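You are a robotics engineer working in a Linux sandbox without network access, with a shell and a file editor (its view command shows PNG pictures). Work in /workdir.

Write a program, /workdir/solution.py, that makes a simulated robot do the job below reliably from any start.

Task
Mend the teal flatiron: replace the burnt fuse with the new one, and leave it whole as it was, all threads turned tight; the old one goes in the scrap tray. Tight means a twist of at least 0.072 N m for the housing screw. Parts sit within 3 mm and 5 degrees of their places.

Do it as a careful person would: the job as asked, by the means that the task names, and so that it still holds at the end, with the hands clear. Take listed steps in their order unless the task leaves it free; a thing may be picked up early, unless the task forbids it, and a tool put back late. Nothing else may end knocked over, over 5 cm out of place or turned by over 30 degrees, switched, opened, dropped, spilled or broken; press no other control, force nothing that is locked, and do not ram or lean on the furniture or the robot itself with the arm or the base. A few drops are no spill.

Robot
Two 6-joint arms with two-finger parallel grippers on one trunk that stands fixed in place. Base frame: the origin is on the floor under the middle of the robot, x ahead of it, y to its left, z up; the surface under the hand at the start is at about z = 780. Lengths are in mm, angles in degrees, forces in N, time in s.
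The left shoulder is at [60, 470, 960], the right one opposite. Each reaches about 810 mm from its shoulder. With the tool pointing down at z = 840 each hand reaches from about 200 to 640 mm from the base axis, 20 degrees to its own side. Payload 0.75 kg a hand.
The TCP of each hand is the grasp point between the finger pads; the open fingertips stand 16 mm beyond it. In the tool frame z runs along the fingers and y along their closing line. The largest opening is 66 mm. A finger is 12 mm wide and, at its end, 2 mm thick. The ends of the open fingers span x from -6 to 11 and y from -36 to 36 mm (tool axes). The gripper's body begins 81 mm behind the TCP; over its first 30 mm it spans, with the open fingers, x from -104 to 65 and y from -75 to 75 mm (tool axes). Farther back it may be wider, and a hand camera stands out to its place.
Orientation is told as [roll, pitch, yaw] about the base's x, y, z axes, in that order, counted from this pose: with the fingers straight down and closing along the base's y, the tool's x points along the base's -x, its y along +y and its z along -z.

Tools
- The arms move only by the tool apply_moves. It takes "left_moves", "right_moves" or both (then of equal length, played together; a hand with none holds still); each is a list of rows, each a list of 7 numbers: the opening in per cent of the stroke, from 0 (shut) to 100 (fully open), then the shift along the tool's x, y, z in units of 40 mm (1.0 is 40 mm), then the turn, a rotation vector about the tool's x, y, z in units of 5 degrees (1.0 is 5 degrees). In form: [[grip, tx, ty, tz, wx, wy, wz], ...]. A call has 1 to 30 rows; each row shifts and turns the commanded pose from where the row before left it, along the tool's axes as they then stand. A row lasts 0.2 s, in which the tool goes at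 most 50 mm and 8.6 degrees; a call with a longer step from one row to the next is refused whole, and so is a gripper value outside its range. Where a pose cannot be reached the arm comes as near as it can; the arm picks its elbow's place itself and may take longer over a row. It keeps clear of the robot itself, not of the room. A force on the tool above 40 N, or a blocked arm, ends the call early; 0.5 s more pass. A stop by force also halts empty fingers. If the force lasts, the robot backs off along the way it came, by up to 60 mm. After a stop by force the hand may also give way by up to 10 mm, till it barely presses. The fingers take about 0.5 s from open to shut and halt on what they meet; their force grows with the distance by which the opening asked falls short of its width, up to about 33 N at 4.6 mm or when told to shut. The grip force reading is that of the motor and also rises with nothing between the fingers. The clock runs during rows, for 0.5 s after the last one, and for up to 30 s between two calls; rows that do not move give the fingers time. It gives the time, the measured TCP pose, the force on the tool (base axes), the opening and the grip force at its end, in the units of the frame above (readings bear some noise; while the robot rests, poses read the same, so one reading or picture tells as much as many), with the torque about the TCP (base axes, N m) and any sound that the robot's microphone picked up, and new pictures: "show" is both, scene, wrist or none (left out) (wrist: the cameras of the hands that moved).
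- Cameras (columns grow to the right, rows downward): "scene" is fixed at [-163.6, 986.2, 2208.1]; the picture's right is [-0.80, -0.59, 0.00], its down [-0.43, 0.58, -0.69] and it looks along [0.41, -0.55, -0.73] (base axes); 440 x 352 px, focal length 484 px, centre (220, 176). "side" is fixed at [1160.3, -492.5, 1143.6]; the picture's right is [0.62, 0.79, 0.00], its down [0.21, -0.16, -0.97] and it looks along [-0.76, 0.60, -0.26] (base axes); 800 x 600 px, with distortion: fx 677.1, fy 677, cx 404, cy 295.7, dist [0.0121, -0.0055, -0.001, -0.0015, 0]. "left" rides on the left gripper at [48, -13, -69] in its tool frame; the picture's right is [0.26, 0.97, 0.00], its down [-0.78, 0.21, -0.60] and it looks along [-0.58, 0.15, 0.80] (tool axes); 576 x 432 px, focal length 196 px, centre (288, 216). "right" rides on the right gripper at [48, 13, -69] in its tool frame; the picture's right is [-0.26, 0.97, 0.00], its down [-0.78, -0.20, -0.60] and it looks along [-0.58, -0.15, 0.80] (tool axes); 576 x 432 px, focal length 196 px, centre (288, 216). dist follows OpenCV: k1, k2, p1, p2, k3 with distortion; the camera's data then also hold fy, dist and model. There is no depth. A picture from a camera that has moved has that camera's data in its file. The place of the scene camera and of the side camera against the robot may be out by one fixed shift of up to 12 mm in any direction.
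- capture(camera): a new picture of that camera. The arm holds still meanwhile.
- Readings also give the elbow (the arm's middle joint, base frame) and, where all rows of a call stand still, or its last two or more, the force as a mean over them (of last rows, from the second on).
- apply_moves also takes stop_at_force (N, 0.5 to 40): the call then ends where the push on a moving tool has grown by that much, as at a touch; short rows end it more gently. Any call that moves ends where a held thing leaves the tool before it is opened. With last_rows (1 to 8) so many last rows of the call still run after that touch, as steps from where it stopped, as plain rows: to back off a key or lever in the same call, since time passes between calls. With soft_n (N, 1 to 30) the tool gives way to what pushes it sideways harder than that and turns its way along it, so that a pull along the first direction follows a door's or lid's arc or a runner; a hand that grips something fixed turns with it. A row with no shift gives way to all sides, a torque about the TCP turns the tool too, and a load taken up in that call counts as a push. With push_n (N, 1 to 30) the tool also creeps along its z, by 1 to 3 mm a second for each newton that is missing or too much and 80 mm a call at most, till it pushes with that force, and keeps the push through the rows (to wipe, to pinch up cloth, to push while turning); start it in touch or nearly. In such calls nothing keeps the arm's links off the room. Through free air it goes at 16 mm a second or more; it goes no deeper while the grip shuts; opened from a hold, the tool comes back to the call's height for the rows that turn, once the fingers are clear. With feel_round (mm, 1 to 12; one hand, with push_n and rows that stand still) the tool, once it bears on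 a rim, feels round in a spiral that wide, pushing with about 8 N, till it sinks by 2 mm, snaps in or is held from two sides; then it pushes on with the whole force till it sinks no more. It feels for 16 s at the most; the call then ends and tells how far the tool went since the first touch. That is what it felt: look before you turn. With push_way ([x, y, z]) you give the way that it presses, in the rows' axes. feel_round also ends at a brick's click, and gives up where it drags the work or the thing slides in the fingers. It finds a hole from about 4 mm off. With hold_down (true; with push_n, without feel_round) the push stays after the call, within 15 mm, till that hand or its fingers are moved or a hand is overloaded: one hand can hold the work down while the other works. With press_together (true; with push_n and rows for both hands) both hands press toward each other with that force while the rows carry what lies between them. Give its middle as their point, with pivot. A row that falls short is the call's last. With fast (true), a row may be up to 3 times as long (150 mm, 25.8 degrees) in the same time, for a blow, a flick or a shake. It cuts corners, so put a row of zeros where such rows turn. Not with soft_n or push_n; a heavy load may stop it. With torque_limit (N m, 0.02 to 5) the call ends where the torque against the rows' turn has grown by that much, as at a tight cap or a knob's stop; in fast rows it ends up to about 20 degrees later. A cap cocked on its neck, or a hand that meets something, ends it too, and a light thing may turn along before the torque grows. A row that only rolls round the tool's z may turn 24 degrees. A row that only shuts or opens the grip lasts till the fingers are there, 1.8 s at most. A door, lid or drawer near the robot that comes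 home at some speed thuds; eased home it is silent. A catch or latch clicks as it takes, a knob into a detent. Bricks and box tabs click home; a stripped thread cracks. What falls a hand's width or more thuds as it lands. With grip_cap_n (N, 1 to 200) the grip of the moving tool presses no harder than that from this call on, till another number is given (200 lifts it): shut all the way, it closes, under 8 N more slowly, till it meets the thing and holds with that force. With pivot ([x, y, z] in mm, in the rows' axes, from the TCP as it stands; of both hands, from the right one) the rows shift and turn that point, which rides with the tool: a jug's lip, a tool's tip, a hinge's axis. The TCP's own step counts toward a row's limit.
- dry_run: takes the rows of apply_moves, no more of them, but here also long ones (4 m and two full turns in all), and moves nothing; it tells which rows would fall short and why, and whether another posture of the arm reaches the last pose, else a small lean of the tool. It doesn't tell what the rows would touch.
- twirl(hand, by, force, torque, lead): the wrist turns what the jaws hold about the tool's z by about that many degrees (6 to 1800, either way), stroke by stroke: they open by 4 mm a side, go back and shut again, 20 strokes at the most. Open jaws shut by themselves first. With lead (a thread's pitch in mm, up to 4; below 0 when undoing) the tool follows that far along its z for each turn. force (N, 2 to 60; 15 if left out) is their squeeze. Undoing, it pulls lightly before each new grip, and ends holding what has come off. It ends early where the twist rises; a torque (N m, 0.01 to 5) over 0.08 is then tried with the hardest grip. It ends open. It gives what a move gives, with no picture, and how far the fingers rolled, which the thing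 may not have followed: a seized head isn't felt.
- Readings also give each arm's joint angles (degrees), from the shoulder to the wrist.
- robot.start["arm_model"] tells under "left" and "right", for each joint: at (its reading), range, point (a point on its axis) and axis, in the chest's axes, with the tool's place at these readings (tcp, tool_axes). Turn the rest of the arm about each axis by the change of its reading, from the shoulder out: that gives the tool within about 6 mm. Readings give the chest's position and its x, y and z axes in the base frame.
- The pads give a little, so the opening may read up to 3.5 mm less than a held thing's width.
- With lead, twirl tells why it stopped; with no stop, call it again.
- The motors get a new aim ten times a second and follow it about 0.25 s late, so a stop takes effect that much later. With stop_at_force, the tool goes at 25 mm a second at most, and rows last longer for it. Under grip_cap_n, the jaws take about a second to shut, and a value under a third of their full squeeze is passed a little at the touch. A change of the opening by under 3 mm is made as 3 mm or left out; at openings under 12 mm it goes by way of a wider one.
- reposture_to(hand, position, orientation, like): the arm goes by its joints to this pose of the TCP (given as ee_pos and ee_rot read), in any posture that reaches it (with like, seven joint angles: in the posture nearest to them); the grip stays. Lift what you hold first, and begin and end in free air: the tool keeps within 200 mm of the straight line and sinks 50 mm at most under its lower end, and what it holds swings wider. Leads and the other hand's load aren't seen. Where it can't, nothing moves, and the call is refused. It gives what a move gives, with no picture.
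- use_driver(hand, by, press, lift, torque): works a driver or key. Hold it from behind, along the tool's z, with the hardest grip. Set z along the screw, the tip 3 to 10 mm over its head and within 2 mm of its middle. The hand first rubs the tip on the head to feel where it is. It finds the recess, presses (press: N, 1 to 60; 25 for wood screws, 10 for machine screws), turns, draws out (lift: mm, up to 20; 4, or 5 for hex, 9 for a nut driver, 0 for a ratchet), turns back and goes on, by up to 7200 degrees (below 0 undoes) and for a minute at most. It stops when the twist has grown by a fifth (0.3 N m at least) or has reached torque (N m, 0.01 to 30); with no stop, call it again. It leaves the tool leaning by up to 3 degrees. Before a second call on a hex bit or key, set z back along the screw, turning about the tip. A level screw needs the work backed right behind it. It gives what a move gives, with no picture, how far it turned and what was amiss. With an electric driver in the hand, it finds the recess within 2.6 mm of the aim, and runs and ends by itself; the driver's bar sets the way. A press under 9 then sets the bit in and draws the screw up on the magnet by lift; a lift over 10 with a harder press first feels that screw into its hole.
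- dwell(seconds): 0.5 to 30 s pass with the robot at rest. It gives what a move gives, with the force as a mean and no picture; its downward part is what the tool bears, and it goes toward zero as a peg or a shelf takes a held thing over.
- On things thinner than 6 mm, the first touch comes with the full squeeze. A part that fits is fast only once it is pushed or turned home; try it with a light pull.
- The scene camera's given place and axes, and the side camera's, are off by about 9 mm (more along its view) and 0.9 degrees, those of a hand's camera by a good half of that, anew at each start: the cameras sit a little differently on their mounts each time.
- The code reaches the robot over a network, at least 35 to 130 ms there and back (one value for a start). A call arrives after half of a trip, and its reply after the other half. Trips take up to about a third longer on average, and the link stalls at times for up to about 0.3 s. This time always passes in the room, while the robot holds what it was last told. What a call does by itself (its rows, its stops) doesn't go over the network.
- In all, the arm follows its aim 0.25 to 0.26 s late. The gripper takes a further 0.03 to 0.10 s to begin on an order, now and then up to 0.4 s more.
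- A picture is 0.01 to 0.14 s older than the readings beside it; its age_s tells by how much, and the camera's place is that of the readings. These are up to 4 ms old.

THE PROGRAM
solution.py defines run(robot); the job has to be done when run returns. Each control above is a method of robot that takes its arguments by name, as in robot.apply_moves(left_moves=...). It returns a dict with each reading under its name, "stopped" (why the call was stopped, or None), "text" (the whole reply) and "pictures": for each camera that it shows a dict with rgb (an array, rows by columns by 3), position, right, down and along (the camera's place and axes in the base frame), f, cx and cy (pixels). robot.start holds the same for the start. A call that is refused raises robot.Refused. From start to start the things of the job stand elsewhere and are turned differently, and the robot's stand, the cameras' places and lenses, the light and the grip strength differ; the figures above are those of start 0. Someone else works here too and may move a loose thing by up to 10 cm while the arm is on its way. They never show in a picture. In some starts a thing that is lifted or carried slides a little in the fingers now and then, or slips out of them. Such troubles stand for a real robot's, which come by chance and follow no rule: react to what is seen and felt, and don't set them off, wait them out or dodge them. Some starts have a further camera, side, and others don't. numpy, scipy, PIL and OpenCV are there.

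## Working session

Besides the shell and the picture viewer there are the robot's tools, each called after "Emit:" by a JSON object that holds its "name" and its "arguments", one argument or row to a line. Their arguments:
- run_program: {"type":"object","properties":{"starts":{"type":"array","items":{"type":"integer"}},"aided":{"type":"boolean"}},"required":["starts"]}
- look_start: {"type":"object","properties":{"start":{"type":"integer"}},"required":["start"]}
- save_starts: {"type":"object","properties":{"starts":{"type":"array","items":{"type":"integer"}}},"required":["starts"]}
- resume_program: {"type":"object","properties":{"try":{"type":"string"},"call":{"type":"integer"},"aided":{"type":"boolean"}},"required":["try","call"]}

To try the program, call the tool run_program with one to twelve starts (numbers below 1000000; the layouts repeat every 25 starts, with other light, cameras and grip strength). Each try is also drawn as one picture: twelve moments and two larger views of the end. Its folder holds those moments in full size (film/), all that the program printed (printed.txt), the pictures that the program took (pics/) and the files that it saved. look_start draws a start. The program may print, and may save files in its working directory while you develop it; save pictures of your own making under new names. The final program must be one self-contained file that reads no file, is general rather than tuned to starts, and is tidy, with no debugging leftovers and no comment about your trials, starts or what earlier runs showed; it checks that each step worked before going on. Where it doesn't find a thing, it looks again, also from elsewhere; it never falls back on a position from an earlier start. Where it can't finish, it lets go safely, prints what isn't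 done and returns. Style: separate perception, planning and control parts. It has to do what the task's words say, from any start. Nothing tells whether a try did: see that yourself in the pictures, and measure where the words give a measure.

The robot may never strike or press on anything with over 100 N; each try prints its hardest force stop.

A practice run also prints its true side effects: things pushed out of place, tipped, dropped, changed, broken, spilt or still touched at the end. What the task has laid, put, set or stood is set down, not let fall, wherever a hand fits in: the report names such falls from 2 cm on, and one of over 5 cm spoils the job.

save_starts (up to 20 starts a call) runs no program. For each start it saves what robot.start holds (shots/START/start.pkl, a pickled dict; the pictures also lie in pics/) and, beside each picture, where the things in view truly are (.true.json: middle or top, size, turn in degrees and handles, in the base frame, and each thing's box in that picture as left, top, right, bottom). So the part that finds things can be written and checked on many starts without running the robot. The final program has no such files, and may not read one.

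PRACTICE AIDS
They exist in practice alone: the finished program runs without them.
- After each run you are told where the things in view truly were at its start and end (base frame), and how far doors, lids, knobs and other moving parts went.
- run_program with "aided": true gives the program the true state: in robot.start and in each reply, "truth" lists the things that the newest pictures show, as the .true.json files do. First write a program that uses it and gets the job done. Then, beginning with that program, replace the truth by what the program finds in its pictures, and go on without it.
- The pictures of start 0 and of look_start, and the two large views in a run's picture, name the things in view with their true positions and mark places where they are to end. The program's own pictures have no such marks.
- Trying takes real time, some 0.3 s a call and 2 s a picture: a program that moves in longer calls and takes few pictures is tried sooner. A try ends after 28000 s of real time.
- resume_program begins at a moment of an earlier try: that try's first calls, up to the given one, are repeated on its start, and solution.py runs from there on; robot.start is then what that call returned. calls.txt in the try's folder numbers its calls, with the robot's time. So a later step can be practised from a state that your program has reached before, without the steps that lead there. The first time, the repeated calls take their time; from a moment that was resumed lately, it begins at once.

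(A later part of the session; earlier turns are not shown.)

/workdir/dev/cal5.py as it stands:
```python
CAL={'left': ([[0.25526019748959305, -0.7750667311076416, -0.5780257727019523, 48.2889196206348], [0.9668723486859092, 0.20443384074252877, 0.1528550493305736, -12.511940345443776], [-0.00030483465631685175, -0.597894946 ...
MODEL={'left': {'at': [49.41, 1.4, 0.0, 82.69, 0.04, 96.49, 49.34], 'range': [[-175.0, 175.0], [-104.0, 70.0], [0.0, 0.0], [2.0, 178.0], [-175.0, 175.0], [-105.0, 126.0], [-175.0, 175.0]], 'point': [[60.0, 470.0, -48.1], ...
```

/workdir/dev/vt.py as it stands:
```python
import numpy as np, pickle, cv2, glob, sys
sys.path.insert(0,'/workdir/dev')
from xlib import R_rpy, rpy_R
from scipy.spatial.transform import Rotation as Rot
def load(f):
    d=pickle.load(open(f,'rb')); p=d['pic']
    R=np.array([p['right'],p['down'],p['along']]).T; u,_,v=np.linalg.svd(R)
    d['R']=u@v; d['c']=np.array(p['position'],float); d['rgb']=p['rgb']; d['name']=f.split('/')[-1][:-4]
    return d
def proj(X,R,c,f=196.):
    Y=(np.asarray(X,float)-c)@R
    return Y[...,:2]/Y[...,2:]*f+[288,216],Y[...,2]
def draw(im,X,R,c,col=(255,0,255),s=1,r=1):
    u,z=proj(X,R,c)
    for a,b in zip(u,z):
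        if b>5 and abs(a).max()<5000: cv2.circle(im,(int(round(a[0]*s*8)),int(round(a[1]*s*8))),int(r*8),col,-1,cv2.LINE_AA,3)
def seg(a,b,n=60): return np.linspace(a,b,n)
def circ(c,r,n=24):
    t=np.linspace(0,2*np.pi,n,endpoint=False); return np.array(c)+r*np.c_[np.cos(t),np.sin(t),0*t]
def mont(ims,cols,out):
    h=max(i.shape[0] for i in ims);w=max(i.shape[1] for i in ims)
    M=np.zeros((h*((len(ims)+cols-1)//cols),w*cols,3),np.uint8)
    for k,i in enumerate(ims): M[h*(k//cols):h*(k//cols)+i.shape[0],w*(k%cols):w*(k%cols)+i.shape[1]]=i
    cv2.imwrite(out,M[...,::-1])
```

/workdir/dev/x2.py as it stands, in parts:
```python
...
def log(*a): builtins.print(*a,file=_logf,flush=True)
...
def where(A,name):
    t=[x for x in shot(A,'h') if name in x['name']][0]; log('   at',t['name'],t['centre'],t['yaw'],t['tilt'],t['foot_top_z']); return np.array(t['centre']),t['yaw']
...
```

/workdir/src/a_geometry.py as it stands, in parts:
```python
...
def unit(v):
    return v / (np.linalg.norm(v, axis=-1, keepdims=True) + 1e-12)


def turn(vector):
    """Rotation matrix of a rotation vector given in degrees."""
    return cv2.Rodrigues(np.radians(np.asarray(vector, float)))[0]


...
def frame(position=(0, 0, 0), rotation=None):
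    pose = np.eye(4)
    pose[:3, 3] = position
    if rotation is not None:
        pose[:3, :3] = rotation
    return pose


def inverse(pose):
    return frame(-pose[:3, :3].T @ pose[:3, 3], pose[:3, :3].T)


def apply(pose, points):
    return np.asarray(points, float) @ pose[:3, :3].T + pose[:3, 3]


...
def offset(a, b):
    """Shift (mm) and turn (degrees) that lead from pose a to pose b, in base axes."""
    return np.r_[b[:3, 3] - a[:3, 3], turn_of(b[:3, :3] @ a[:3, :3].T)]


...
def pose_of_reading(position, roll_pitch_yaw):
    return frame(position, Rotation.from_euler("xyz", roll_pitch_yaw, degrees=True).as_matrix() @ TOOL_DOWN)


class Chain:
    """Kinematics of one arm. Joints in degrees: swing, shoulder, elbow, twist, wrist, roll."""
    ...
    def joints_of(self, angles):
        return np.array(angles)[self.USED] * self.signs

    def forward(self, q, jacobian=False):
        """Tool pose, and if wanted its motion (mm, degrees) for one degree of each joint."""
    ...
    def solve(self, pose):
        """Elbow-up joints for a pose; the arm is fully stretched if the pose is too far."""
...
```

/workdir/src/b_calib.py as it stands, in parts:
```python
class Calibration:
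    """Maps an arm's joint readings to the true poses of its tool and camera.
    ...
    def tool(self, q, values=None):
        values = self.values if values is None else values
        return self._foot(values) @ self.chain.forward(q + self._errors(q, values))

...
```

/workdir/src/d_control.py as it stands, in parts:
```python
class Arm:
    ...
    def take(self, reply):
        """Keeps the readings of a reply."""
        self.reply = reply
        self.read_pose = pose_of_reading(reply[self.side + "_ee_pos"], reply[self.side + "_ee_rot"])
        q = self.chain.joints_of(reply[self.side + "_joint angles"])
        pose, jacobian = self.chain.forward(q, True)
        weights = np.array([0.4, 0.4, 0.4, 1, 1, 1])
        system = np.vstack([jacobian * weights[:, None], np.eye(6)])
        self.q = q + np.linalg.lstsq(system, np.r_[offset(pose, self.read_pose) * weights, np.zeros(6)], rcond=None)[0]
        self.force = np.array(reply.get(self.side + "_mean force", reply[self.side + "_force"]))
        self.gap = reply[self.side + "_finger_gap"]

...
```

View /workdir/v/m2.png

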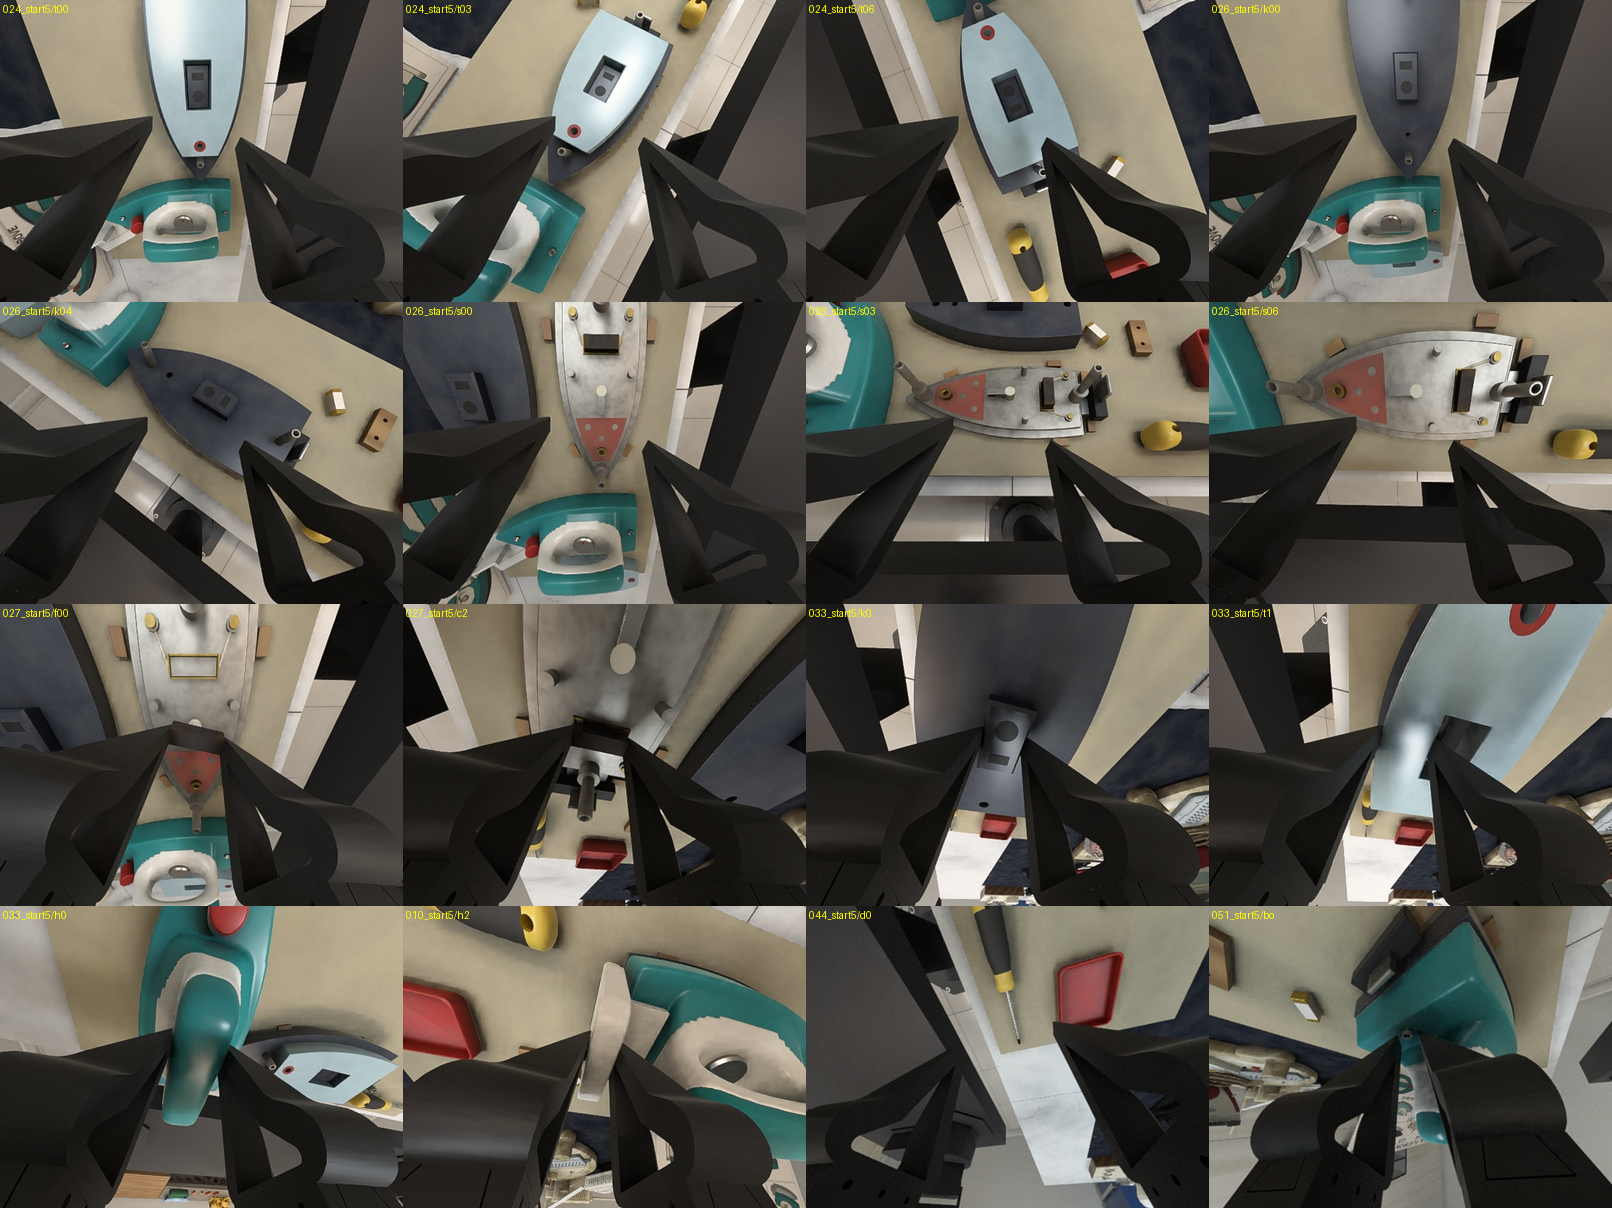

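```bash
cd /workdir; cat > src/c_shapes.py <<'E'


class Solid:
    """A convex piece of a thing. The edges of a crisp one are measured in pictures."""

    def __init__(self, colour, *corners, crisp=True):
        self.colour, self.crisp = colour, crisp
        self.corners = np.vstack(corners)
        self.middle = (self.corners.min(0) + self.corners.max(0)) / 2
        self.radius = np.linalg.norm(self.corners - self.middle, axis=1).max()
        self.hull = ConvexHull(self.corners)
        self.planes = np.unique(self.hull.equations.round(5), axis=0)

    def edges(self, spacing=2.5):
        """Points along the edges, as: their two corners, the share of the way, the two faces' planes."""
        hull = self.hull
        face, slot = np.nonzero(hull.neighbors > np.arange(len(hull.neighbors))[:, None])
        sides = hull.equations[np.c_[face, hull.neighbors[face, slot]]]
        ends = hull.simplices[face[:, None], (slot[:, None] + [1, 2]) % 3]
        lengths = np.linalg.norm(self.corners[ends[:, 0]] - self.corners[ends[:, 1]], axis=1)
        bent = np.sum(sides[:, 0, :3] * sides[:, 1, :3], axis=1) < 0.99999
        counts = np.maximum(lengths / spacing, 1).astype(int) * (bent & (lengths > 0.6) & self.crisp)
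        edge = np.repeat(np.arange(len(ends)), counts)
        share = (np.arange(len(edge)) - (np.cumsum(counts) - counts)[edge] + 0.5) / counts[edge]
        return ends[edge], share, sides[edge]


class Shape:
    """A rigid part made of solids."""

    def __init__(self, name, *solids):
        self.name, self.solids = name, solids
        self.corners = np.vstack([solid.corners for solid in solids])
        starts = np.cumsum([0] + [len(solid.corners) for solid in solids])
        ends, shares, sides = zip(*(solid.edges() for solid in solids))
        self.ends = np.vstack([pair + start for pair, start in zip(ends, starts)])
        self.shares, self.sides = np.concatenate(shares), np.vstack(sides)
        first, second = self.corners[self.ends.T]
        self.points = first + (second - first) * self.shares[:, None]
        self.tangents = unit(second - first)
        self.sharp = np.sum(self.sides[:, 0, :3] * self.sides[:, 1, :3], axis=1) < 0.45


def box(xs, ys, zs):
    ys = ys if np.ndim(ys) else (-ys, ys)
    return np.array(list(itertools.product(xs, ys, zs)), float)


def rod(x, y, radius, zs):
    angles = np.linspace(0, 2 * np.pi, 16, endpoint=False)
    return np.vstack([np.c_[x + radius * np.cos(angles), y + radius * np.sin(angles), np.full(16, z)] for z in zs])


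def mark(x, y, radius, z):
    return rod(x, y, radius, (z - 0.1, z))


def layer(xs, widths, zs, between=(0, 1), inner=None):
    """Corners of a boat-shaped layer, from its half widths at even steps along x."""
    shares = np.linspace(*between, 3 + int(12 * (between[1] - between[0])))
    x = xs[0] + shares * (xs[1] - xs[0])
    y = CubicSpline(np.linspace(0, 1, len(widths)), widths)(shares)
    other = -y if inner is None else np.full(len(y), inner)
    return np.vstack([np.c_[x, side, np.full(len(x), z)] for z in zs for side in (y, other)])


def rounded(xs, half_width, radius, zs):
    return np.vstack([rod(x, y, radius, zs) for x in (xs[0] + radius, xs[1] - radius)
                      for y in (radius - half_width, half_width - radius)])


def mirrored(corners):
    return corners * (1, -1, 1)


WOOD, TEAL, WHITE, RED = (165, 153, 125), (50, 135, 135), (215, 208, 198), (185, 65, 62)
BLACK, BLUE, STEEL, BRASS = (60, 62, 72), (165, 190, 195), (150, 148, 143), (150, 120, 45)
DARK, SOOT, PINK, BROWN = (36, 36, 36), (55, 45, 38), (185, 105, 90), (150, 115, 80)

# All parts of the iron are given where they sit in it: x toward its nose, z up from the job board.
SCREWS = {"rear": -109, "nose": 81}
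NEEDLE_X, FUSE_X = 54, -72
DECK = 61.7

BOARD = Shape("job board", Solid(WOOD, box((-403.0, 377.0), (-220.0, 100.0), (-12.0, 0))))

SOLEPLATE = Shape(
    "soleplate",
    Solid(STEEL, layer((-113.0, 108.0), (45.0, 50.0, 49.5, 44.0, 28.0, 2.0), (0, 7.0)), crisp=False),
    Solid(STEEL, layer((-108.0, 98.0), (40.0, 45.0, 44.5, 39.0, 25.0, 2.0), (0, 13.0)), crisp=False),
    Solid(PINK, box((5.5,), 33.3, (13, 13.3)), box((68.0,), 12.0, (13, 13.3))),
    Solid(BRASS, rod(NEEDLE_X, 0, 7.0, (13, 18.0))),
    Solid(BRASS, rod(-97.0, 29.0, 4.5, (15, 20.0))),
    Solid(BRASS, rod(-97.0, -29.0, 4.5, (15, 20.0))),
    Solid(BRASS, box((-80.3, -78.5), 20.3, (13, 15.3))),
    Solid(BRASS, box((-65.5, -63.7), 20.3, (13, 15.3))),
    Solid(BRASS, box((-80, -64), (18.3, 20.3), (13, 15.3))),
    Solid(BRASS, box((-80, -64), (-18.3, -20.3), (13, 15.3))),
    Solid(WHITE, mark(-20.0, 0, 5.0, 25.0)),
    *(Solid(STEEL, rod(x, 0, 4.7, (13, 59.0))) for x in SCREWS.values()),
    *(Solid(DARK, mark(x, 0, 2.7, 59.2)) for x in SCREWS.values()),
    Solid(DARK, box((-141.0, -114.0), 29.0, (10.0, 21.0))),
    Solid(STEEL, box((-136.0, -130.0), 11.0, (21, 38.0))))

BURNT_FUSE = Shape("burnt fuse", Solid(SOOT, box((FUSE_X - 6, FUSE_X + 6), 18, (13, 26))))

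NEW_FUSE = Shape(
    "new fuse",
    Solid(WHITE, box((FUSE_X - 6, FUSE_X + 6), 12.5, (13, 26))),
    *(Solid(BRASS, box((FUSE_X - 6, FUSE_X + 6), (side * 12.5, side * 18), (13, 26))) for side in (1, -1)))

SKIRT = Shape(
    "skirt",
    Solid(BLACK, layer((-124.0, 125.0), (54.5, 60.0, 59.5, 53.0, 33.0, 3.0), (8.0, 29.0))),
    Solid(BLACK, box((-42.0, 4.0), 13.7, (29, 44.0))),
    Solid(DARK, mark(-8.5, 0, 6.5, 44.2)),
    Solid(DARK, box((-33.2, -25.7), 6.7, (44, 44.2))),
    Solid(DARK, mark(NEEDLE_X, 0, 4.3, 29.2)))


def tank_layer(between, inner=None):
    return layer((-96.0, 68.0), (47.0, 49.5, 48.5, 45.5, 37.0, 23.5), (29.0, 56.0), between, inner)


TANK_OPENING, TANK_SLOT = (0.314, 0.628), 15.0
TANK = Shape(
    "tank",
    Solid(BLUE, tank_layer((0, TANK_OPENING[0]))),
    Solid(BLUE, tank_layer((TANK_OPENING[1], 1))),
    Solid(BLUE, tank_layer(TANK_OPENING, TANK_SLOT)[np.r_[0:6, 6:12, 12:24]]),
    Solid(BLUE, mirrored(tank_layer(TANK_OPENING, TANK_SLOT))),
    Solid(RED, mark(NEEDLE_X, 0, 7.7, 56.5)),
    Solid(BLACK, mark(NEEDLE_X, 0, 4, 56.7), crisp=False))

HOUSING = Shape(
    "housing",
    Solid(TEAL, layer((-124.5, 122.5), (53.0, 58.5, 58.0, 51.0, 32.0, 2.0), (29.0,)),
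          layer((-121.0, 119.0), (50.5, 55.5, 55.0, 48.5, 30.0, 1.5), (58.0,)),
          layer((-118.0, 114.0), (47.5, 52.5, 52.0, 45.5, 27.5, 1.0), (DECK,))),
    Solid(TEAL, rounded((-91.0, 38.0), 40.0, 20, (61,)), rounded((-90.0, 36.0), 33.0, 16, (75.0,)), crisp=False),
    Solid(WHITE, rounded((-91, 36), 30, 15, (76,)), rounded((-89, 24), 14, 10, (117,)), crisp=False),
    Solid(TEAL, rounded((-89.0, 24.0), 15.0, 11.0, (117.0, 126.0)), rounded((-86.0, 20.0), 12.0, 10.0, (132.0,)),
          rounded((-80.0, 12.0), 6.0, 5.0, (135.0,))))

NEEDLE = Shape("needle", Solid(RED, rod(NEEDLE_X, 0, 11.0, (64.0, 80.5)), rod(NEEDLE_X, 0, 9.0, (82.5,))))

HEEL = Shape(
    "heel rest",
    Solid(WHITE, box((-140.5, -126.5), 45.0, (21.0, 42.0)), box((-140.5, -126.5), 35.0, (98.0,)),
          box((-140.5, -126.5), 32.5, (103.5,)), box((-140.5, -126.5), 27.0, (106.0,))),
    Solid(WHITE, box((-126.5, -93.5), 29.0, (66.0, 75.0))),
    Solid(DARK, mark(0, 0, 8.0, 140.7)[:, ::-1] * (-1, 1, 1) + (0, 0, 84.0)))

SCREW_HEAD = Shape("screw", Solid(STEEL, rod(0, 0, 4.3, (0, 4.3))))

TRAY = Shape("scrap tray", Solid(RED, rounded((-50.0, 50.0), 40.0, 8.0, (0, 23.0))))

# The finger on the tool's +y side when the hand is shut.
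FINGER = Shape(
    "finger",
    Solid(DARK, box((-2.3, 7.6), (0, 2.0), (16.6,)), box((-14.0, 11.0), (0, 18.0), (-25,))),
    Solid(DARK, box((-14.0, 11.0), (0, 18.0), (-25,)), box((-30, 18), (0, 30), (-60,)), crisp=False))
E
cat > src/c_vision.py <<'E'


def tone(rgb):
    return np.log(np.asarray(rgb, np.float32) + 10)


def likeness(tones, wanted):
    """How well colours agree, from 0 to 1. Light and shade count less than hue."""
    gap = tones - wanted
    level = gap.mean(-1)
    allowed = 0.07 + 0.3 * np.linalg.norm(wanted - wanted.mean(-1, keepdims=True), axis=-1)
    hue = np.sum((gap - level[..., None]) ** 2, axis=-1) / allowed ** 2
    return 1 / (1 + hue + (level / 0.45) ** 2)


class Thing:
    """Shapes that move as one, and where they are."""

    def __init__(self, shapes, pose):
        self.shapes, self.pose = list(shapes), pose

    @property
    def solids(self):
        return [solid for shape in self.shapes for solid in shape.solids]

    @property
    def corners(self):
        return np.vstack([shape.corners for shape in self.shapes])

    @property
    def middle(self):
        corners = self.corners
        return (corners.min(0) + corners.max(0)) / 2

    def at(self, pose):
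        return Thing(self.shapes, pose)


def fingers_of(tool, gap):
    return [Thing([FINGER], tool @ np.diag([1.0, side, 1.0, 1.0]) @ frame((0, gap / 2, 0))) for side in (1, -1)]


def cast(origin, rays, things):
    """Follows unit rays to what they hit first: its distance, its shaded colour, the thing's index."""
    depth, colour, owner = np.full(len(rays), np.inf), np.zeros((len(rays), 3)), np.full(len(rays), -1)
    for index, thing in enumerate(things):
        eye, ways = apply(inverse(thing.pose), origin), rays @ thing.pose[:3, :3]
        for solid in thing.solids:
            toward = solid.middle - eye
            near = np.flatnonzero(toward @ toward - (ways @ toward) ** 2 < solid.radius ** 2)
            slope = ways[near] @ solid.planes[:, :3].T
            reach = -(solid.planes[:, :3] @ eye + solid.planes[:, 3]) / np.where(slope == 0, 1e-12, slope)
            entries = np.where(slope < 0, reach, -np.inf)
            entry = entries.max(1)
            hit = (entry > 0) & (entry < np.where(slope >= 0, reach, np.inf).min(1)) & (entry < depth[near])
            upward = solid.planes[entries[hit].argmax(1), :3] @ thing.pose[2, :3]
            near = near[hit]
            depth[near], owner[near] = entry[hit], index
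            colour[near] = np.outer(0.7 + 0.3 * upward, solid.colour)
    return depth, colour, owner


class View:
    """A picture from a hand's camera, with the readings of that moment."""

    def __init__(self, picture, calibration, q, gap):
        self.rgb = cv2.GaussianBlur(picture["rgb"].astype(np.float32), (0, 0), 0.6)
        self.f, self.centre = picture["f"], np.array([picture["cx"], picture["cy"]])
        self.size = np.array(self.rgb.shape[1::-1])
        self.calibration, self.q, self.gap = calibration, q, gap
        self.refresh()

    def refresh(self):
        self.camera, self.tool = self.calibration.camera(self.q), self.calibration.tool(self.q)
        self.eye = self.camera[:3, 3]
        self.fingers = fingers_of(self.tool, self.gap)

    def project(self, points, camera=None):
        camera = self.camera if camera is None else camera
        local = (points - camera[:3, 3]) @ camera[:3, :3]
        return local[..., :2] / np.maximum(local[..., 2:], 1e-3) * self.f + self.centre

    def rays(self, pixels):
        return unit(np.c_[(pixels - self.centre) / self.f, np.ones(len(pixels))]) @ self.camera[:3, :3].T

    def inside(self, pixels, margin=4):
        return ((pixels > margin) & (pixels < self.size - margin)).all(-1)

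    def colours(self, pixels):
        grid = (pixels - 0.5).astype(np.float32).reshape(len(pixels), -1, 2)
        found = cv2.remap(self.rgb, grid, None, cv2.INTER_LINEAR, borderMode=cv2.BORDER_REPLICATE)
        return found.reshape(*pixels.shape[:-1], 3)

    def pixel_grid(self, step):
        return np.mgrid[step / 2:self.size[0]:step, step / 2:self.size[1]:step].reshape(2, -1).T

    def balance(self, board, others):
        """Takes the camera's colour cast and exposure out, going by the bare board."""
        pixels = self.pixel_grid(10)
        bare = cast(self.eye, self.rays(pixels), [board] + others + self.fingers)[2] == 0
        if bare.sum() >= 25:
            gains = np.array(WOOD) / np.median(self.colours(pixels[bare]), axis=0)
            if np.ptp(np.log(gains)) < 0.45 and abs(np.log(gains.mean())) < 0.8:
                self.rgb = self.rgb * gains.astype(np.float32)


class Outline:
    """The edge points of a thing that a view should show, and where it does show them."""

    def __init__(self, view, thing, others):
        self.view = view
        eye = np.r_[apply(inverse(thing.pose), view.eye), 1]
        facing = np.vstack([shape.sides @ eye for shape in thing.shapes]) > 0
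        sharp = np.concatenate([shape.sharp for shape in thing.shapes])
        index = np.flatnonzero((facing[:, 0] != facing[:, 1]) | (facing.all(1) & sharp))
        points = np.vstack([shape.points for shape in thing.shapes])[index]
        tangents = np.vstack([shape.tangents for shape in thing.shapes])[index]
        places = apply(thing.pose, points)
        pixels = view.project(places)
        along = view.project(apply(thing.pose, points + 0.1 * tangents)) - pixels
        normals = unit(along)[:, ::-1] * (1, -1)
        distance = np.linalg.norm(places - view.eye, axis=1)
        keep = np.flatnonzero(view.inside(pixels) & (np.linalg.norm(along, axis=1) * distance > 0.03 * view.f))
        scene = [thing] + others
        keep = keep[cast(view.eye, view.rays(pixels[keep]), scene)[0] > distance[keep] - 0.8]
        keep = keep[np.unique(np.c_[pixels[keep] // 3, np.abs(normals[keep, 0]) > 0.7], axis=0, return_index=True)[1]]
        probes = (pixels[keep, None] + normals[keep, None] * np.array([[-1.5], [1.5], [-4], [4]])).reshape(-1, 2)
        depth, colour, owner = cast(view.eye, view.rays(probes), scene)
        hidden = ((owner > 0) & (depth < np.repeat(distance[keep], 4) - 3)).reshape(-1, 4).any(1)
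        known, wanted = (owner >= 0).reshape(-1, 4)[:, :2], tone(colour).reshape(-1, 4, 3)[:, :2]
        clear = ~hidden & (np.linalg.norm(wanted[:, 0] - wanted[:, 1], axis=1) > 0.15)
        keep = keep[clear]
        self.index, self.points, self.normals, self.pixels = index[keep], points[keep], normals[keep], pixels[keep]
        self.known, self.wanted = known[clear], wanted[clear]
        self.weights = np.zeros(len(keep))

    def search(self, reach):
        """Looks across each edge, so many pixels either way, for a step between the colours that belong there."""
        if not len(self.points):
            return self
        steps = np.arange(-reach - 3, reach + 4)
        line = self.pixels[:, None] + self.normals[:, None] * steps[:, None]
        along = self.normals[:, None, ::-1] * (1, -1)
        profile = sum(self.view.colours(line + along * k) for k in (-1, 0, 1)) / 3
        slope = np.linalg.norm(profile[:, 2:] - profile[:, :-2], axis=2)[:, 1:-1]
        before, at, after = slope[:, :-2], slope[:, 1:-1], slope[:, 2:]
        tones = tone(profile)
        sides = tones[:, 1:-5], tones[:, 5:-1]
        change = sides[1] - sides[0]
        strength = np.linalg.norm(change, axis=2)
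        score = np.minimum(strength / 0.25, 1) * (strength > 0.06) * (at >= before) * (at > after)
        for k in (0, 1):
            fits = likeness(sides[k], self.wanted[:, None, k])
            score *= np.where(self.known[:, k, None], 0.2 + 0.8 * fits, 0.7) ** 0.7
        agreement = np.sum(unit(change) * unit(self.wanted[:, 1] - self.wanted[:, 0])[:, None], axis=2)
        score *= np.where(self.known.all(1)[:, None], np.clip(0.55 + 0.6 * agreement, 0.15, 1), 1)
        best = np.arange(len(score)), (score * np.sqrt(at) * np.exp(-(steps[3:-3] / (reach + 1)) ** 2)).argmax(1)
        fine = 0.5 * (after[best] - before[best]) / np.maximum(2 * at[best] - before[best] - after[best], 1e-3)
        self.pixels = self.pixels + self.normals * (steps[3:-3][best[1]] + np.clip(fine, -0.5, 0.5))[:, None]
        self.weights = np.minimum(score[best] / 0.35, 1)
        return self

    def misses(self, pose, camera=None):
        """Pixels by which the edges found lie off those of the thing at a pose."""
        return np.sum((self.view.project(apply(pose, self.points), camera) - self.pixels) * self.normals, axis=1)


def robust_fit(misses, weights, values, spread, scale, rounds=3):
    """Values, expected within their spread of zero, that make most of the misses small; and their covariance."""
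    now = misses(values)
    jacobian = np.column_stack([(misses(values + step) - now) / 0.01 for step in np.diag(spread) * 0.01])
    for _ in range(rounds):
        trust = weights / (1 + (now / scale) ** 2) ** 2 * EDGE_TRUST
        system = jacobian.T @ (jacobian * trust[:, None]) + np.eye(len(values))
        values = values - spread * np.linalg.solve(system, jacobian.T @ (now * trust) + values / spread)
        now = misses(values)
    return values, np.linalg.inv(system) * np.outer(spread, spread)


EDGE_TRUST = 0.5


def moved(pose, pivot, change):
    """A pose after a shift and a turn about a pivot, all in its own axes."""
    return pose @ frame(pivot + change[:3], turn(change[3:])) @ frame(-pivot)


class Sighting:
    """A thing's pose as fitted to its edges in some views, and how well they bear it out."""

    def __init__(self, views, thing, others, spread, reaches=(8, 5, 3, 2), pivot=None):
        pivot = thing.middle if pivot is None else pivot
        change, self.pose = np.zeros(6), thing.pose
        for reach in reaches:
            self.outlines = [Outline(view, thing.at(self.pose), others + view.fingers).search(reach) for view in views]
            weights = np.concatenate([outline.weights for outline in self.outlines])
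            change, covariance = robust_fit(lambda c: self.misses(moved(thing.pose, pivot, c)), weights, change,
                                            np.array(spread, float), 0.6 * reach)
            self.pose = moved(thing.pose, pivot, change)
        self.count = len(weights)
        self.quality = float(np.sum(weights * (np.abs(self.misses(self.pose)) < 1.2)) / (self.count + 5))
        self.doubt = np.sqrt(np.diag(covariance))

    def misses(self, pose):
        return np.concatenate([outline.misses(pose) for outline in self.outlines])
E
cat > dev/lib.py <<'E'
import sys,pickle,glob,json,os,time
from scipy.spatial import ConvexHull
from scipy.interpolate import CubicSpline
for _f in ('a_geometry','b_calib','c_shapes','c_vision'): exec(open('/workdir/src/%s.py'%_f).read())
np.set_printoptions(precision=2,suppress=True,linewidth=180)
E
cat > dev/vis.py <<'E'
exec(open('/workdir/dev/lib.py').read()); exec(open('/workdir/dev/cal5.py').read())
sys.path.insert(0,'/workdir/dev')
from vt import mont
def cal5(side):
    c=Calibration(Chain(MODEL[side],np.array([0,0,960.])),np.array(CAL[side][0])); c.values=np.array(CAL[side][1]); return c
C5={s:cal5(s) for s in('left','right')}
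def pview(f):
    d=pickle.load(open(f,'rb')); v=View(d['pic'],C5[d['side']],d['q'],d['gap']); v.truth=d['truth']; v.name=f.split('/')[-1][:-4]; v.raw=d['pic']['rgb']; return v
def whole():
    V,X=pickle.load(open('/workdir/data/s5_whole.pkl','rb')); out=[]
    for i,d in enumerate(V):
        side='left' if i<38 else 'right'
        r=d['reading']; best=None
        for s in('left','right'):
            c=C5[s]; q=c.chain.joints_of(r[s+'_joint angles']); rp=pose_of_reading(r[s+'_ee_pos'],r[s+'_ee_rot'])
            pose,J=c.chain.forward(q,True); w=np.array([.4,.4,.4,1,1,1]); q=q+np.linalg.lstsq(np.vstack([J*w[:,None],np.eye(6)]),np.r_[offset(pose,rp)*w,np.zeros(6)],rcond=None)[0]
            e=np.linalg.norm(c.camera(q)[:3,3]-d['c'])
            if best is None or e<best[0]: best=e,s,q
        e,s,q=best; v=View(d['pic'],C5[s],q,r[s+'_finger_gap']); v.name=d['name']; v.side=s; v.raw=d['rgb']; v.sfm=frame(d['c'],d['R']); v.truth=None; out.append(v)
    return out
def draw(view,outlines=(),s=2,pose=None,things=(),crop=None,gam=.8,label=''):
    """green: matched, red: unmatched model points"""
    im=cv2.resize(np.clip(view.rgb,0,255).astype(np.uint8),None,fx=s,fy=s,interpolation=cv2.INTER_CUBIC); im=(255*(im/255.)**gam).astype(np.uint8)
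    def dot(p,c,r=1):
        if abs(p).max()<3000: cv2.circle(im,(int((p[0]*s-.5)*8),int((p[1]*s-.5)*8)),int(8*r),c,-1,cv2.LINE_AA,3)
    for o,P in outlines:
        u=view.project(apply(P,o.points)); m=o.misses(P)
        for a,b,w,e in zip(u,o.pixels,o.weights,m):
            ok=w>.3 and abs(e)<1.2
            dot(a,(0,255,0) if ok else (255,0,255),.8)
    if crop is not None: im=im[int(crop[1]*s):int(crop[3]*s),int(crop[0]*s):int(crop[2]*s)].copy()
    cv2.putText(im,getattr(view,'name','')+' '+label,(3,12),0,.45,(255,255,0),1,cv2.LINE_AA)
    return im
def render(view,things,step=1):
    px=view.pixel_grid(step); d,c,o=cast(view.eye,view.rays(px),things)
    w,h=view.size//step
    return c.reshape(w,h,3).transpose(1,0,2).clip(0,255).astype(np.uint8)
def P(x,y,z=792,yaw=90): return frame((x,y,z),turn([0,0,yaw]))
E
cat > dev/t1.py <<'E'
exec(open('/workdir/dev/vis.py').read())
V=whole()
print([ (v.side[0],round(np.linalg.norm(offset(v.camera,v.sfm)[:3]),1)) for v in V])
iron=Thing([SOLEPLATE,SKIRT,HOUSING,NEEDLE,HEEL],P(355,133)); board=Thing([BOARD],P(355,133))
ims=[]
for i in (7,19,35,43):
    v=V[i]; v.balance(board,[iron]); t=time.time()
    s=Sighting([v],iron,[board],[3,3,3,1,1,1]); print(time.time()-t,s.count,s.quality,offset(iron.pose,s.pose),s.doubt)
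    f=[(Outline(v,k,[iron,board]).search(3),k.pose) for k in v.fingers]
    ims.append(draw(v,[(s.outlines[0],s.pose),(Outline(v,board,[iron]+v.fingers).search(3),board.pose)]+f,s=1.5))
mont(ims,2,'v/m.png')
E
python3 dev/t1.py
```

```text
[('l', np.float64(0.9)), ('l', np.float64(0.2)), ('l', np.float64(1.0)), ('l', np.float64(0.6)), ('l', np.float64(0.4)), ('l', np.float64(0.3)), ('l', np.float64(0.9)), ('l', np.float64(0.4)), ('l', np.float64(0.6)), ('l', np.float64(0.5)), ('l', np.float64(0.8)), ('l', np.float64(0.2)), ('l', np.float64(0.5)), ('l', np.float64(0.2)), ('l', np.float64(0.7)), ('l', np.float64(1.5)), ('l', np.float64(0.3)), ('l', np.float64(0.3)), ('l', np.float64(0.6)), ('l', np.float64(0.9)), ('l', np.float64(0.4)), ('l', np.float64(0.4)), ('l', np.float64(0.3)), ('l', np.float64(0.4)), ('l', np.float64(0.3)), ('l', np.float64(0.4)), ('l', np.float64(0.3)), ('l', np.float64(0.4)), ('l', np.float64(0.3)), ('l', np.float64(0.3)), ('l', np.float64(0.2)), ('l', np.float64(0.3)), ('l', np.float64(0.2)), ('l', np.float64(0.4)), ('l', np.float64(0.7)), ('l', np.float64(0.6)), ('r', np.float64(0.1)), ('r', np.float64(0.3)), ('r', np.float64(0.4)), ('r', np.float64(0.2)), ('r', np.float64(0.3)), ('r', np.float64(0.4)), ('r', np.float64(0.4)), ('r', np.float64(0.4)), ('r', np.float64(25.5)), ('r', np.float64(0.4))]
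0.061975955963134766 352 0.6105346083641052 [-0.5  0.1 -1.4  0.1  0.4  0.2] [0.3 0.2 0.4 0.2 0.2 0.1]
0.061478614807128906 471 0.539070188999176 [-0.   0.4 -0.9  0.5  0.4 -0. ] [0.2 0.2 0.3 0.3 0.2 0.1]
0.057813405990600586 318 0.6669922471046448 [ 1.1  0.3 -1.2  0.7 -1.1  0.3] [0.1 0.1 0.3 0.2 0.2 0.1]
0.059239864349365234 287 0.8608877062797546 [ 0.2 -0.7 -1.7  0.2  0.4 -0.2] [0.3 0.2 0.5 0.2 0.2 0.2]
```

View /workdir/v/m.png

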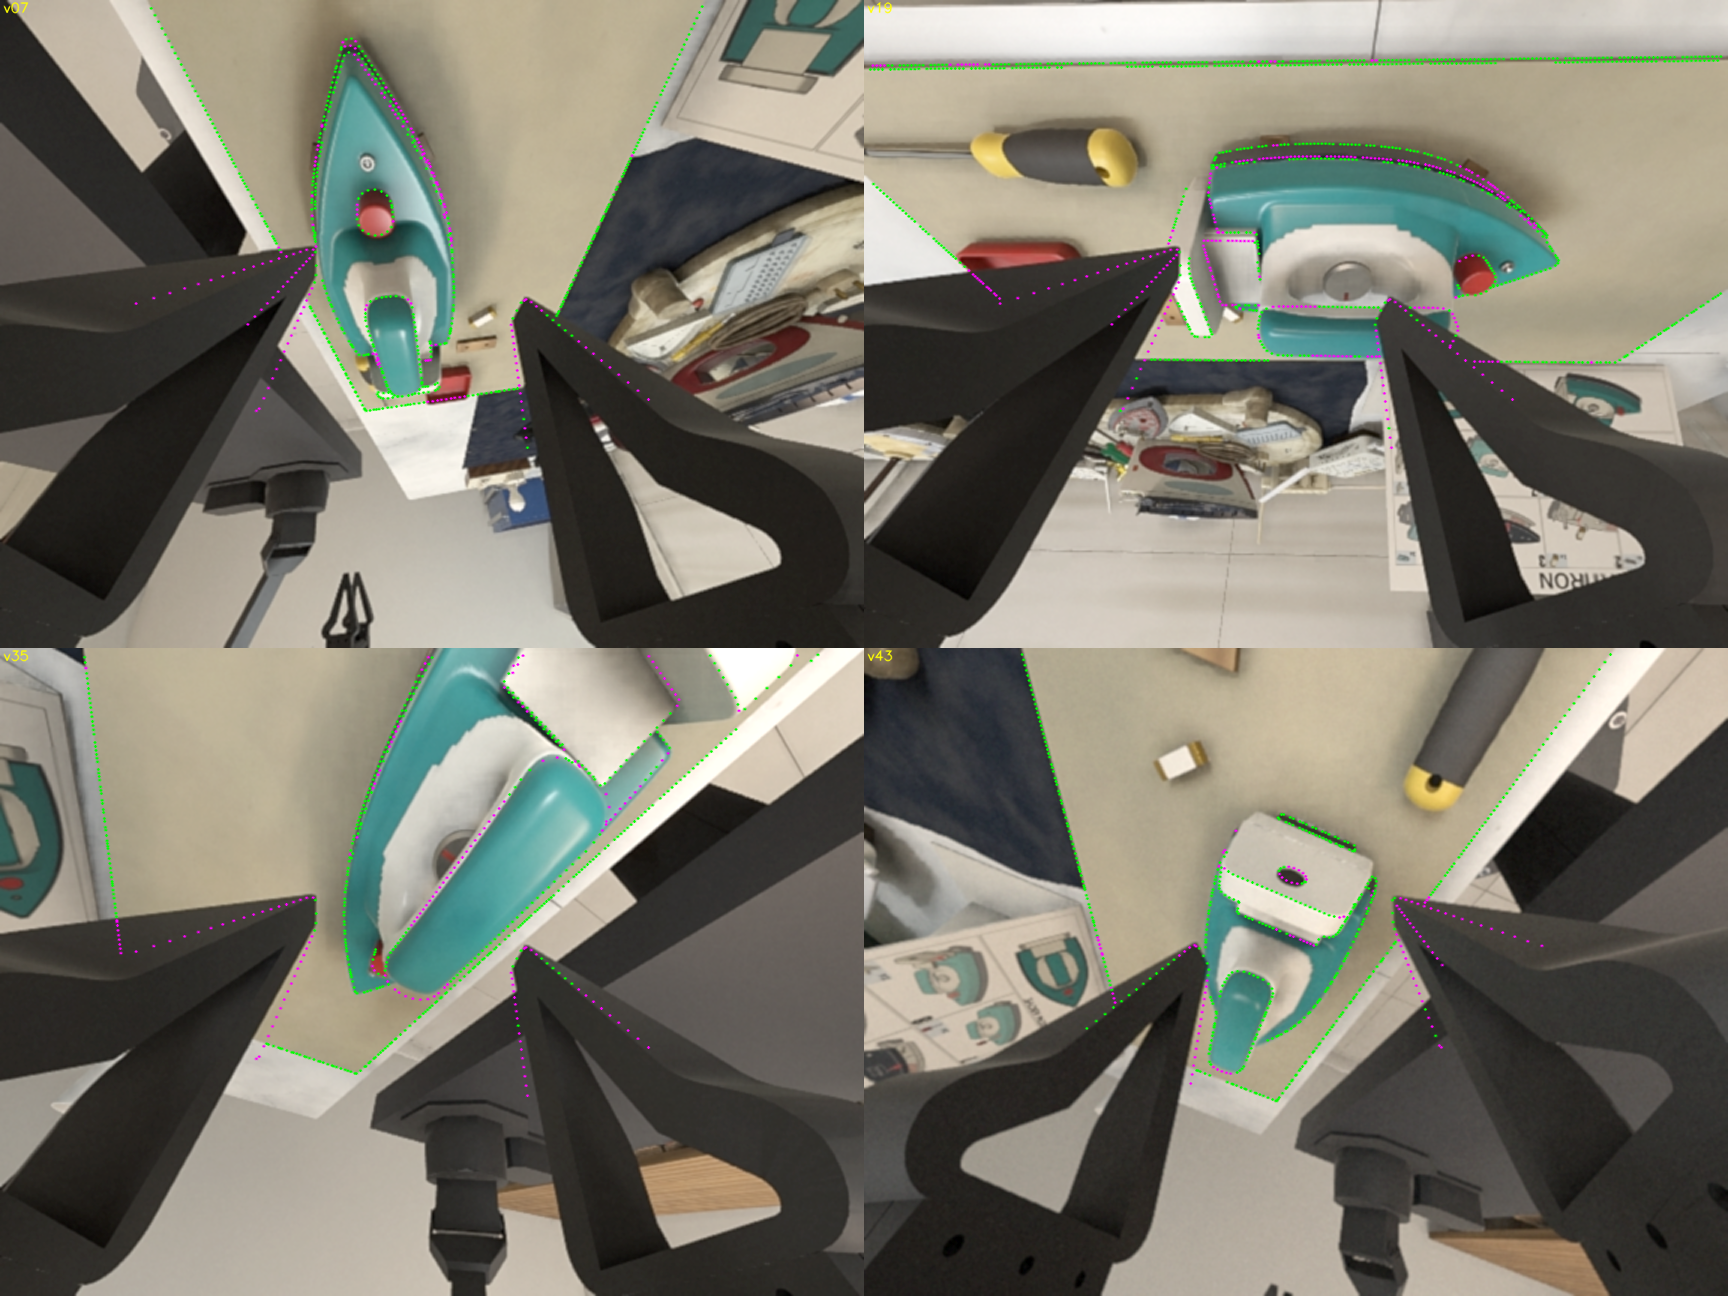

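```bash
cd /workdir
python3 - <<'E'
import pickle,glob
for f in ['010_start5/h0','010_start5/h2','010_start5/h4','011_start5/p0','012_start5/r0','024_start5/t00','026_start5/k00','026_start5/s00','027_start5/f00','027_start5/c2','033_start5/k0','033_start5/t1','033_start5/h0','035_start5/s0','044_start5/d0','051_start5/bo']:
    d=pickle.load(open('runs/%s.pkl'%f,'rb'))
    print(f,d['gap'],list(d.keys()) if 'q' not in d else '',[(t['name'].split()[-1][:5],*[int(c) for c in t.get('centre',[0])],int(t['yaw']),t.get('tilt')) for t in d['truth'] or [] if t['name'].split()[-1] not in('scrap','board','screwdriver','screw')])
E
```

```text
010_start5/h0 40.0  [('skirt', 355, 133, 818, 90, 0), ('housi', 354, 132, 874, 90, 0), ('fuse', 461, -13, 800, -53, 0), ('needl', 355, 187, 841, 90, 0), ('rest', 355, 16, 856, 90, 0), ('solep', 355, 118, 822, 90, 0), ('tray', 415, -190, 804, -90, 0), ('seal', 783, -38, 809, -90, 0)]
010_start5/h2 13.4  [('skirt', 355, 135, 818, 90, 0), ('housi', 354, 134, 874, 90, 0), ('fuse', 461, -13, 800, -53, 0), ('needl', 355, 188, 841, 90, 0), ('rest', 354, 18, 856, 90, 0), ('solep', 355, 120, 822, 90, 0), ('tray', 415, -190, 804, -90, 0), ('seal', 783, -38, 809, -90, 0)]
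010_start5/h4 13.4  [('skirt', 354, 136, 818, 90, 0), ('housi', 354, 135, 874, 90, 0), ('fuse', 461, -13, 800, -53, 0), ('needl', 354, 189, 841, 90, 0), ('rest', 352, 17, 912, 90, 0), ('solep', 354, 121, 822, 90, 0), ('tray', 415, -190, 804, -90, 0)]Traceback (most recent call last):
  File "<stdin>", line 4, in <module>
KeyError: 'yaw'
```

```bash
cd /workdir; python3 - <<'E'
import pickle,glob
for f in ['011_start5/p0','012_start5/r0','024_start5/t00','026_start5/k00','026_start5/s00','027_start5/f00','027_start5/c2','033_start5/k0','033_start5/t1','033_start5/h0','035_start5/s0','044_start5/d0','051_start5/bo']:
    d=pickle.load(open('runs/%s.pkl'%f,'rb'))
    print(f,d.get('gap'),list(d.keys()) if 'q' not in d else '',' '.join('%s(%d,%d,%d,%d,%d)'%(t['name'].split()[-1][:5],*t['centre'],t['yaw'],t['tilt']) for t in d['truth'] or [] if 'yaw' in t and t['name'].split()[-1] not in('scrap','board','screwdriver','screw','seal')))
E
ls runs/*/*.pkl | grep -v moves | sed 's/runs.//;s/_start//;s/.pkl//' | tr '\n' ' '
```

```text
011_start5/p0 40.6  skirt(351,162,823,104,0) housi(351,161,879,104,0) fuse(461,-13,800,-53,0) needl(338,214,846,104,0) rest(513,165,837,90,0) solep(354,147,827,104,0) leafl(695,400,913,-90,0) tray(415,-190,804,-90,0) bit(821,29,813,-63,0) bit(833,30,813,-63,0)
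012_start5/r0 39.5  skirt(355,140,818,91,0) housi(355,139,874,91,0) fuse(461,-13,800,-53,0) needl(354,194,841,91,0) rest(498,418,837,91,0) solep(355,125,822,91,0) tray(415,-190,804,-90,0)
024_start5/t00 59.4  skirt(354,140,818,91,0) tank(355,125,835,91,0) housi(415,337,846,2,0) fuse(460,-11,800,-53,0) needl(470,339,824,-4,26) rest(555,401,818,-180,90) solep(354,124,822,91,0) tray(414,-189,804,-90,0) leafl(695,400,913,-90,0)
026_start5/k00 65.5  skirt(353,140,818,91,0) tank(361,487,806,-177,0) housi(415,337,846,2,0) fuse(460,-11,800,-53,0) needl(470,339,824,-5,26) rest(555,401,818,-180,90) solep(354,124,822,91,0) tray(414,-189,804,-90,0) leafl(695,400,913,-90,0)
026_start5/s00 66.1  skirt(498,141,812,91,0) tank(361,487,806,-177,0) housi(415,337,846,2,0) fuse(460,-11,800,-53,0) needl(470,339,824,-5,26) rest(555,401,818,-180,90) fuse(353,69,812,89,0) solep(353,126,822,89,0) tray(414,-189,804,-90,0) leafl(695,400,913,-90,0)
027_start5/f00 34.7  skirt(498,141,812,91,0) tank(356,487,806,-178,0) housi(415,337,846,2,0) fuse(460,-11,800,-53,0) needl(470,339,824,-6,26) rest(555,401,818,-180,90) fuse(351,113,849,-105,8) solep(353,125,822,90,0) tray(414,-189,804,-90,0) leafl(695,400,913,-90,0)
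027_start5/c2 34.7  skirt(498,141,812,91,0) tank(356,487,806,-178,0) housi(415,337,846,2,0) fuse(460,-11,800,-53,0) needl(470,339,824,-6,26) rest(555,401,818,-180,90) fuse(353,68,814,90,1) solep(353,125,822,90,0) tray(414,-189,804,-90,0)
033_start5/k0 27.2  skirt(355,140,887,90,1) tank(357,487,806,-178,0) housi(415,337,846,2,0) fuse(356,64,812,-89,0) needl(470,338,824,-10,27) rest(555,401,818,-180,90) fuse(278,44,802,91,10) solep(355,120,822,91,0) tray(415,-189,804,-90,0) leafl(695,400,913,-90,0)
033_start5/t1 32.8  skirt(355,135,818,91,0) tank(354,126,879,90,1) housi(415,337,846,2,0) fuse(356,64,812,-89,0) needl(470,338,824,-10,27) rest(555,401,818,-180,90) fuse(278,44,802,91,10) solep(355,120,822,91,0) tray(415,-189,804,-90,0)
033_start5/h0 29.4  skirt(355,135,818,91,0) tank(355,121,835,92,0) housi(414,338,888,3,0) fuse(356,64,812,-89,0) needl(468,339,855,-14,0) rest(555,401,818,-180,90) fuse(278,44,802,91,10) tray(415,-189,804,-90,0) solep(355,120,822,91,0) leafl(695,400,913,-90,0) cup(580,720,830,-90,0)
035_start5/s0 14.3  skirt(355,136,818,91,0) tank(355,122,835,92,0) housi(355,135,874,91,0) needl(353,189,843,84,0) rest(555,401,818,-180,90) fuse(278,44,802,91,10) solep(355,121,822,91,0) tray(415,-189,804,-90,0) leafl(695,400,913,-90,0)
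044_start5/d0 66.1  skirt(355,140,818,91,0) housi(355,139,874,91,0) fuse(461,-13,800,-53,0) needl(354,194,841,91,0) rest(498,418,837,91,0) tray(415,-190,804,-90,0) solep(355,125,822,91,0) leafl(695,400,913,-90,0)
051_start5/bo 14.0  skirt(355,140,818,91,0) housi(355,139,874,91,0) fuse(461,-13,800,-53,0) needl(354,194,841,91,0) rest(498,418,837,91,0) solep(355,125,822,91,0) tray(415,-190,804,-90,0) leafl(695,400,913,-90,0)
0032/heel1 0032/heel2 0032/heel3 0032/leaf1 0032/leaf2 0032/leaf3 0032/leaf4 0032/nose1 0032/nose2 00417/log 00422/log 0055/log 0065/start 0065/v00 0065/v01 0065/v02 0065/v03 0065/v04 0065/v05 0065/v06 0065/v07 0065/v08 0065/v09 0065/v10 0065/v11 0065/v12 0065/v13 0065/v14 0065/v15 0065/v16 0065/v17 0065/v18 0065/v19 0065/v20 0065/v21 0065/v22 0065/v23 0065/v24 0065/v25 0065/v26 0065/v27 0065/v28 0065/v29 0065/v30 0065/v31 0065/v32 0065/v33 0065/v34 0065/v35 0065/v36 0065/v37 0065/v38 0065/v39 0065/v40 0065/v41 0065/v42 0065/v43 0065/v44 0065/v45 00719/log 00722/log 0075/log 0078/log 0095/n0 0095/n1 0095/n2 0095/n3 0095/n4 0095/n4s 0105/h0 0105/h1 0105/h2 0105/h3 0105/h3s 0105/h4 0105/h4s 0115/p0 0115/r0 0125/p0 0125/r0 0125/r1 0125/r2 0125/r3 0125/r4 0125/r5 0135/a0 0135/a1 0135/a2 0135/a2s 0135/b0 0135/b1 0135/b2 0145/a1 0145/a2 0145/a3 0145/a3s 0145/b0 0145/b1 0145/b2 0145/f0 0145/f1 0145/f2 0145/f3 0145/f4 0145/f5 0155/c0 0155/c1 0155/c2 0155/c3 0155/c3s 0155/d0 0155/d1 0155/d2 0155/d3 0165/g0 0165/g1 0165/g2 0165/g3 0165/g3s 0165/w0 0165/w1 0175/c2 0175/c3 0175/d0 0175/d1 0175/d2 0175/d3 0175/d4 0185/d0 0195/c3 0195/d00 0195/d10 0195/d20 0195/d30 0195/d40 0195/e0 0215/e0 0215/e1 0215/e2 0215/e3 0225/s0 0225/s1 0225/s2 0235/g2 0235/g3 0235/g3s 0235/g4 0235/g4s 0245/p0 0245/p1 0245/p2 0245/p2s 0245/t00 0245/t01 0245/t02 0245/t03 0245/t04 0245/t05 0245/t06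 0245/t07 0245/t08 0245/t09 0245/t10 0245/ts 0255/a0 0255/a1 0255/a2 0255/a3 0255/a4 0255/a4s 0255/a5 0255/a6 0255/a6s 0265/b0 0265/b1 0265/b10 0265/b2 0265/b3 0265/b4 0265/b5 0265/b5s 0265/b6 0265/b6s 0265/b7s 0265/b8 0265/b9 0265/b9s 0265/k00 0265/k01 0265/k02 0265/k03 0265/k04 0265/k05 0265/k06 0265/k07 0265/s00 0265/s01 0265/s02 0265/s03 0265/s04 0265/s05 0265/s06 0265/s07 0265/s08 0275/c0 0275/c1 0275/c2 0275/c3 0275/c4 0275/c5 0275/c6 0275/f00 0275/f01 0275/f02 0275/f03 0285/d0 0285/d1 0285/d2 0285/d3 0285/d4 0295/n0 0295/n1 0295/n2 0295/n3 0295/n4 0295/n5 0295/n6 0305/h 0315/h 0315/k0 0315/k1 0315/k2 0315/k3 0325/h 0325/k0 0325/k1 0325/k2 0325/k3 0335/h 0335/h0 0335/h1 0335/h1s 0335/k0 0335/k1 0335/k3 0335/t0 0335/t1 0335/t2 0335/t3 0335/t4 0345/h0 0345/h00 0345/h00s 0345/h12 0345/h2 0345/h25 0345/h36 0345/h5 0355/s0 0355/s1 0365/s1 0375/h 0395/h 0405/h 0415/h 0445/d0 0445/d1 0445/d2 0445/d3 0445/d4 0445/d5 0455/d0 0455/d1 0455/d2 0455/d3 0465/d1 0465/d3 0475/d0 0475/d1 0475/d2 0485/d0 0485/d22 0485/d45 0485/d67 0505/a0 0505/b 0505/bo 0505/c 0505/co 0505/h 0515/a0 0515/b 0515/bo 0515/c 0515/co 0515/h 0525/h 0535/h 0535/n0 
```

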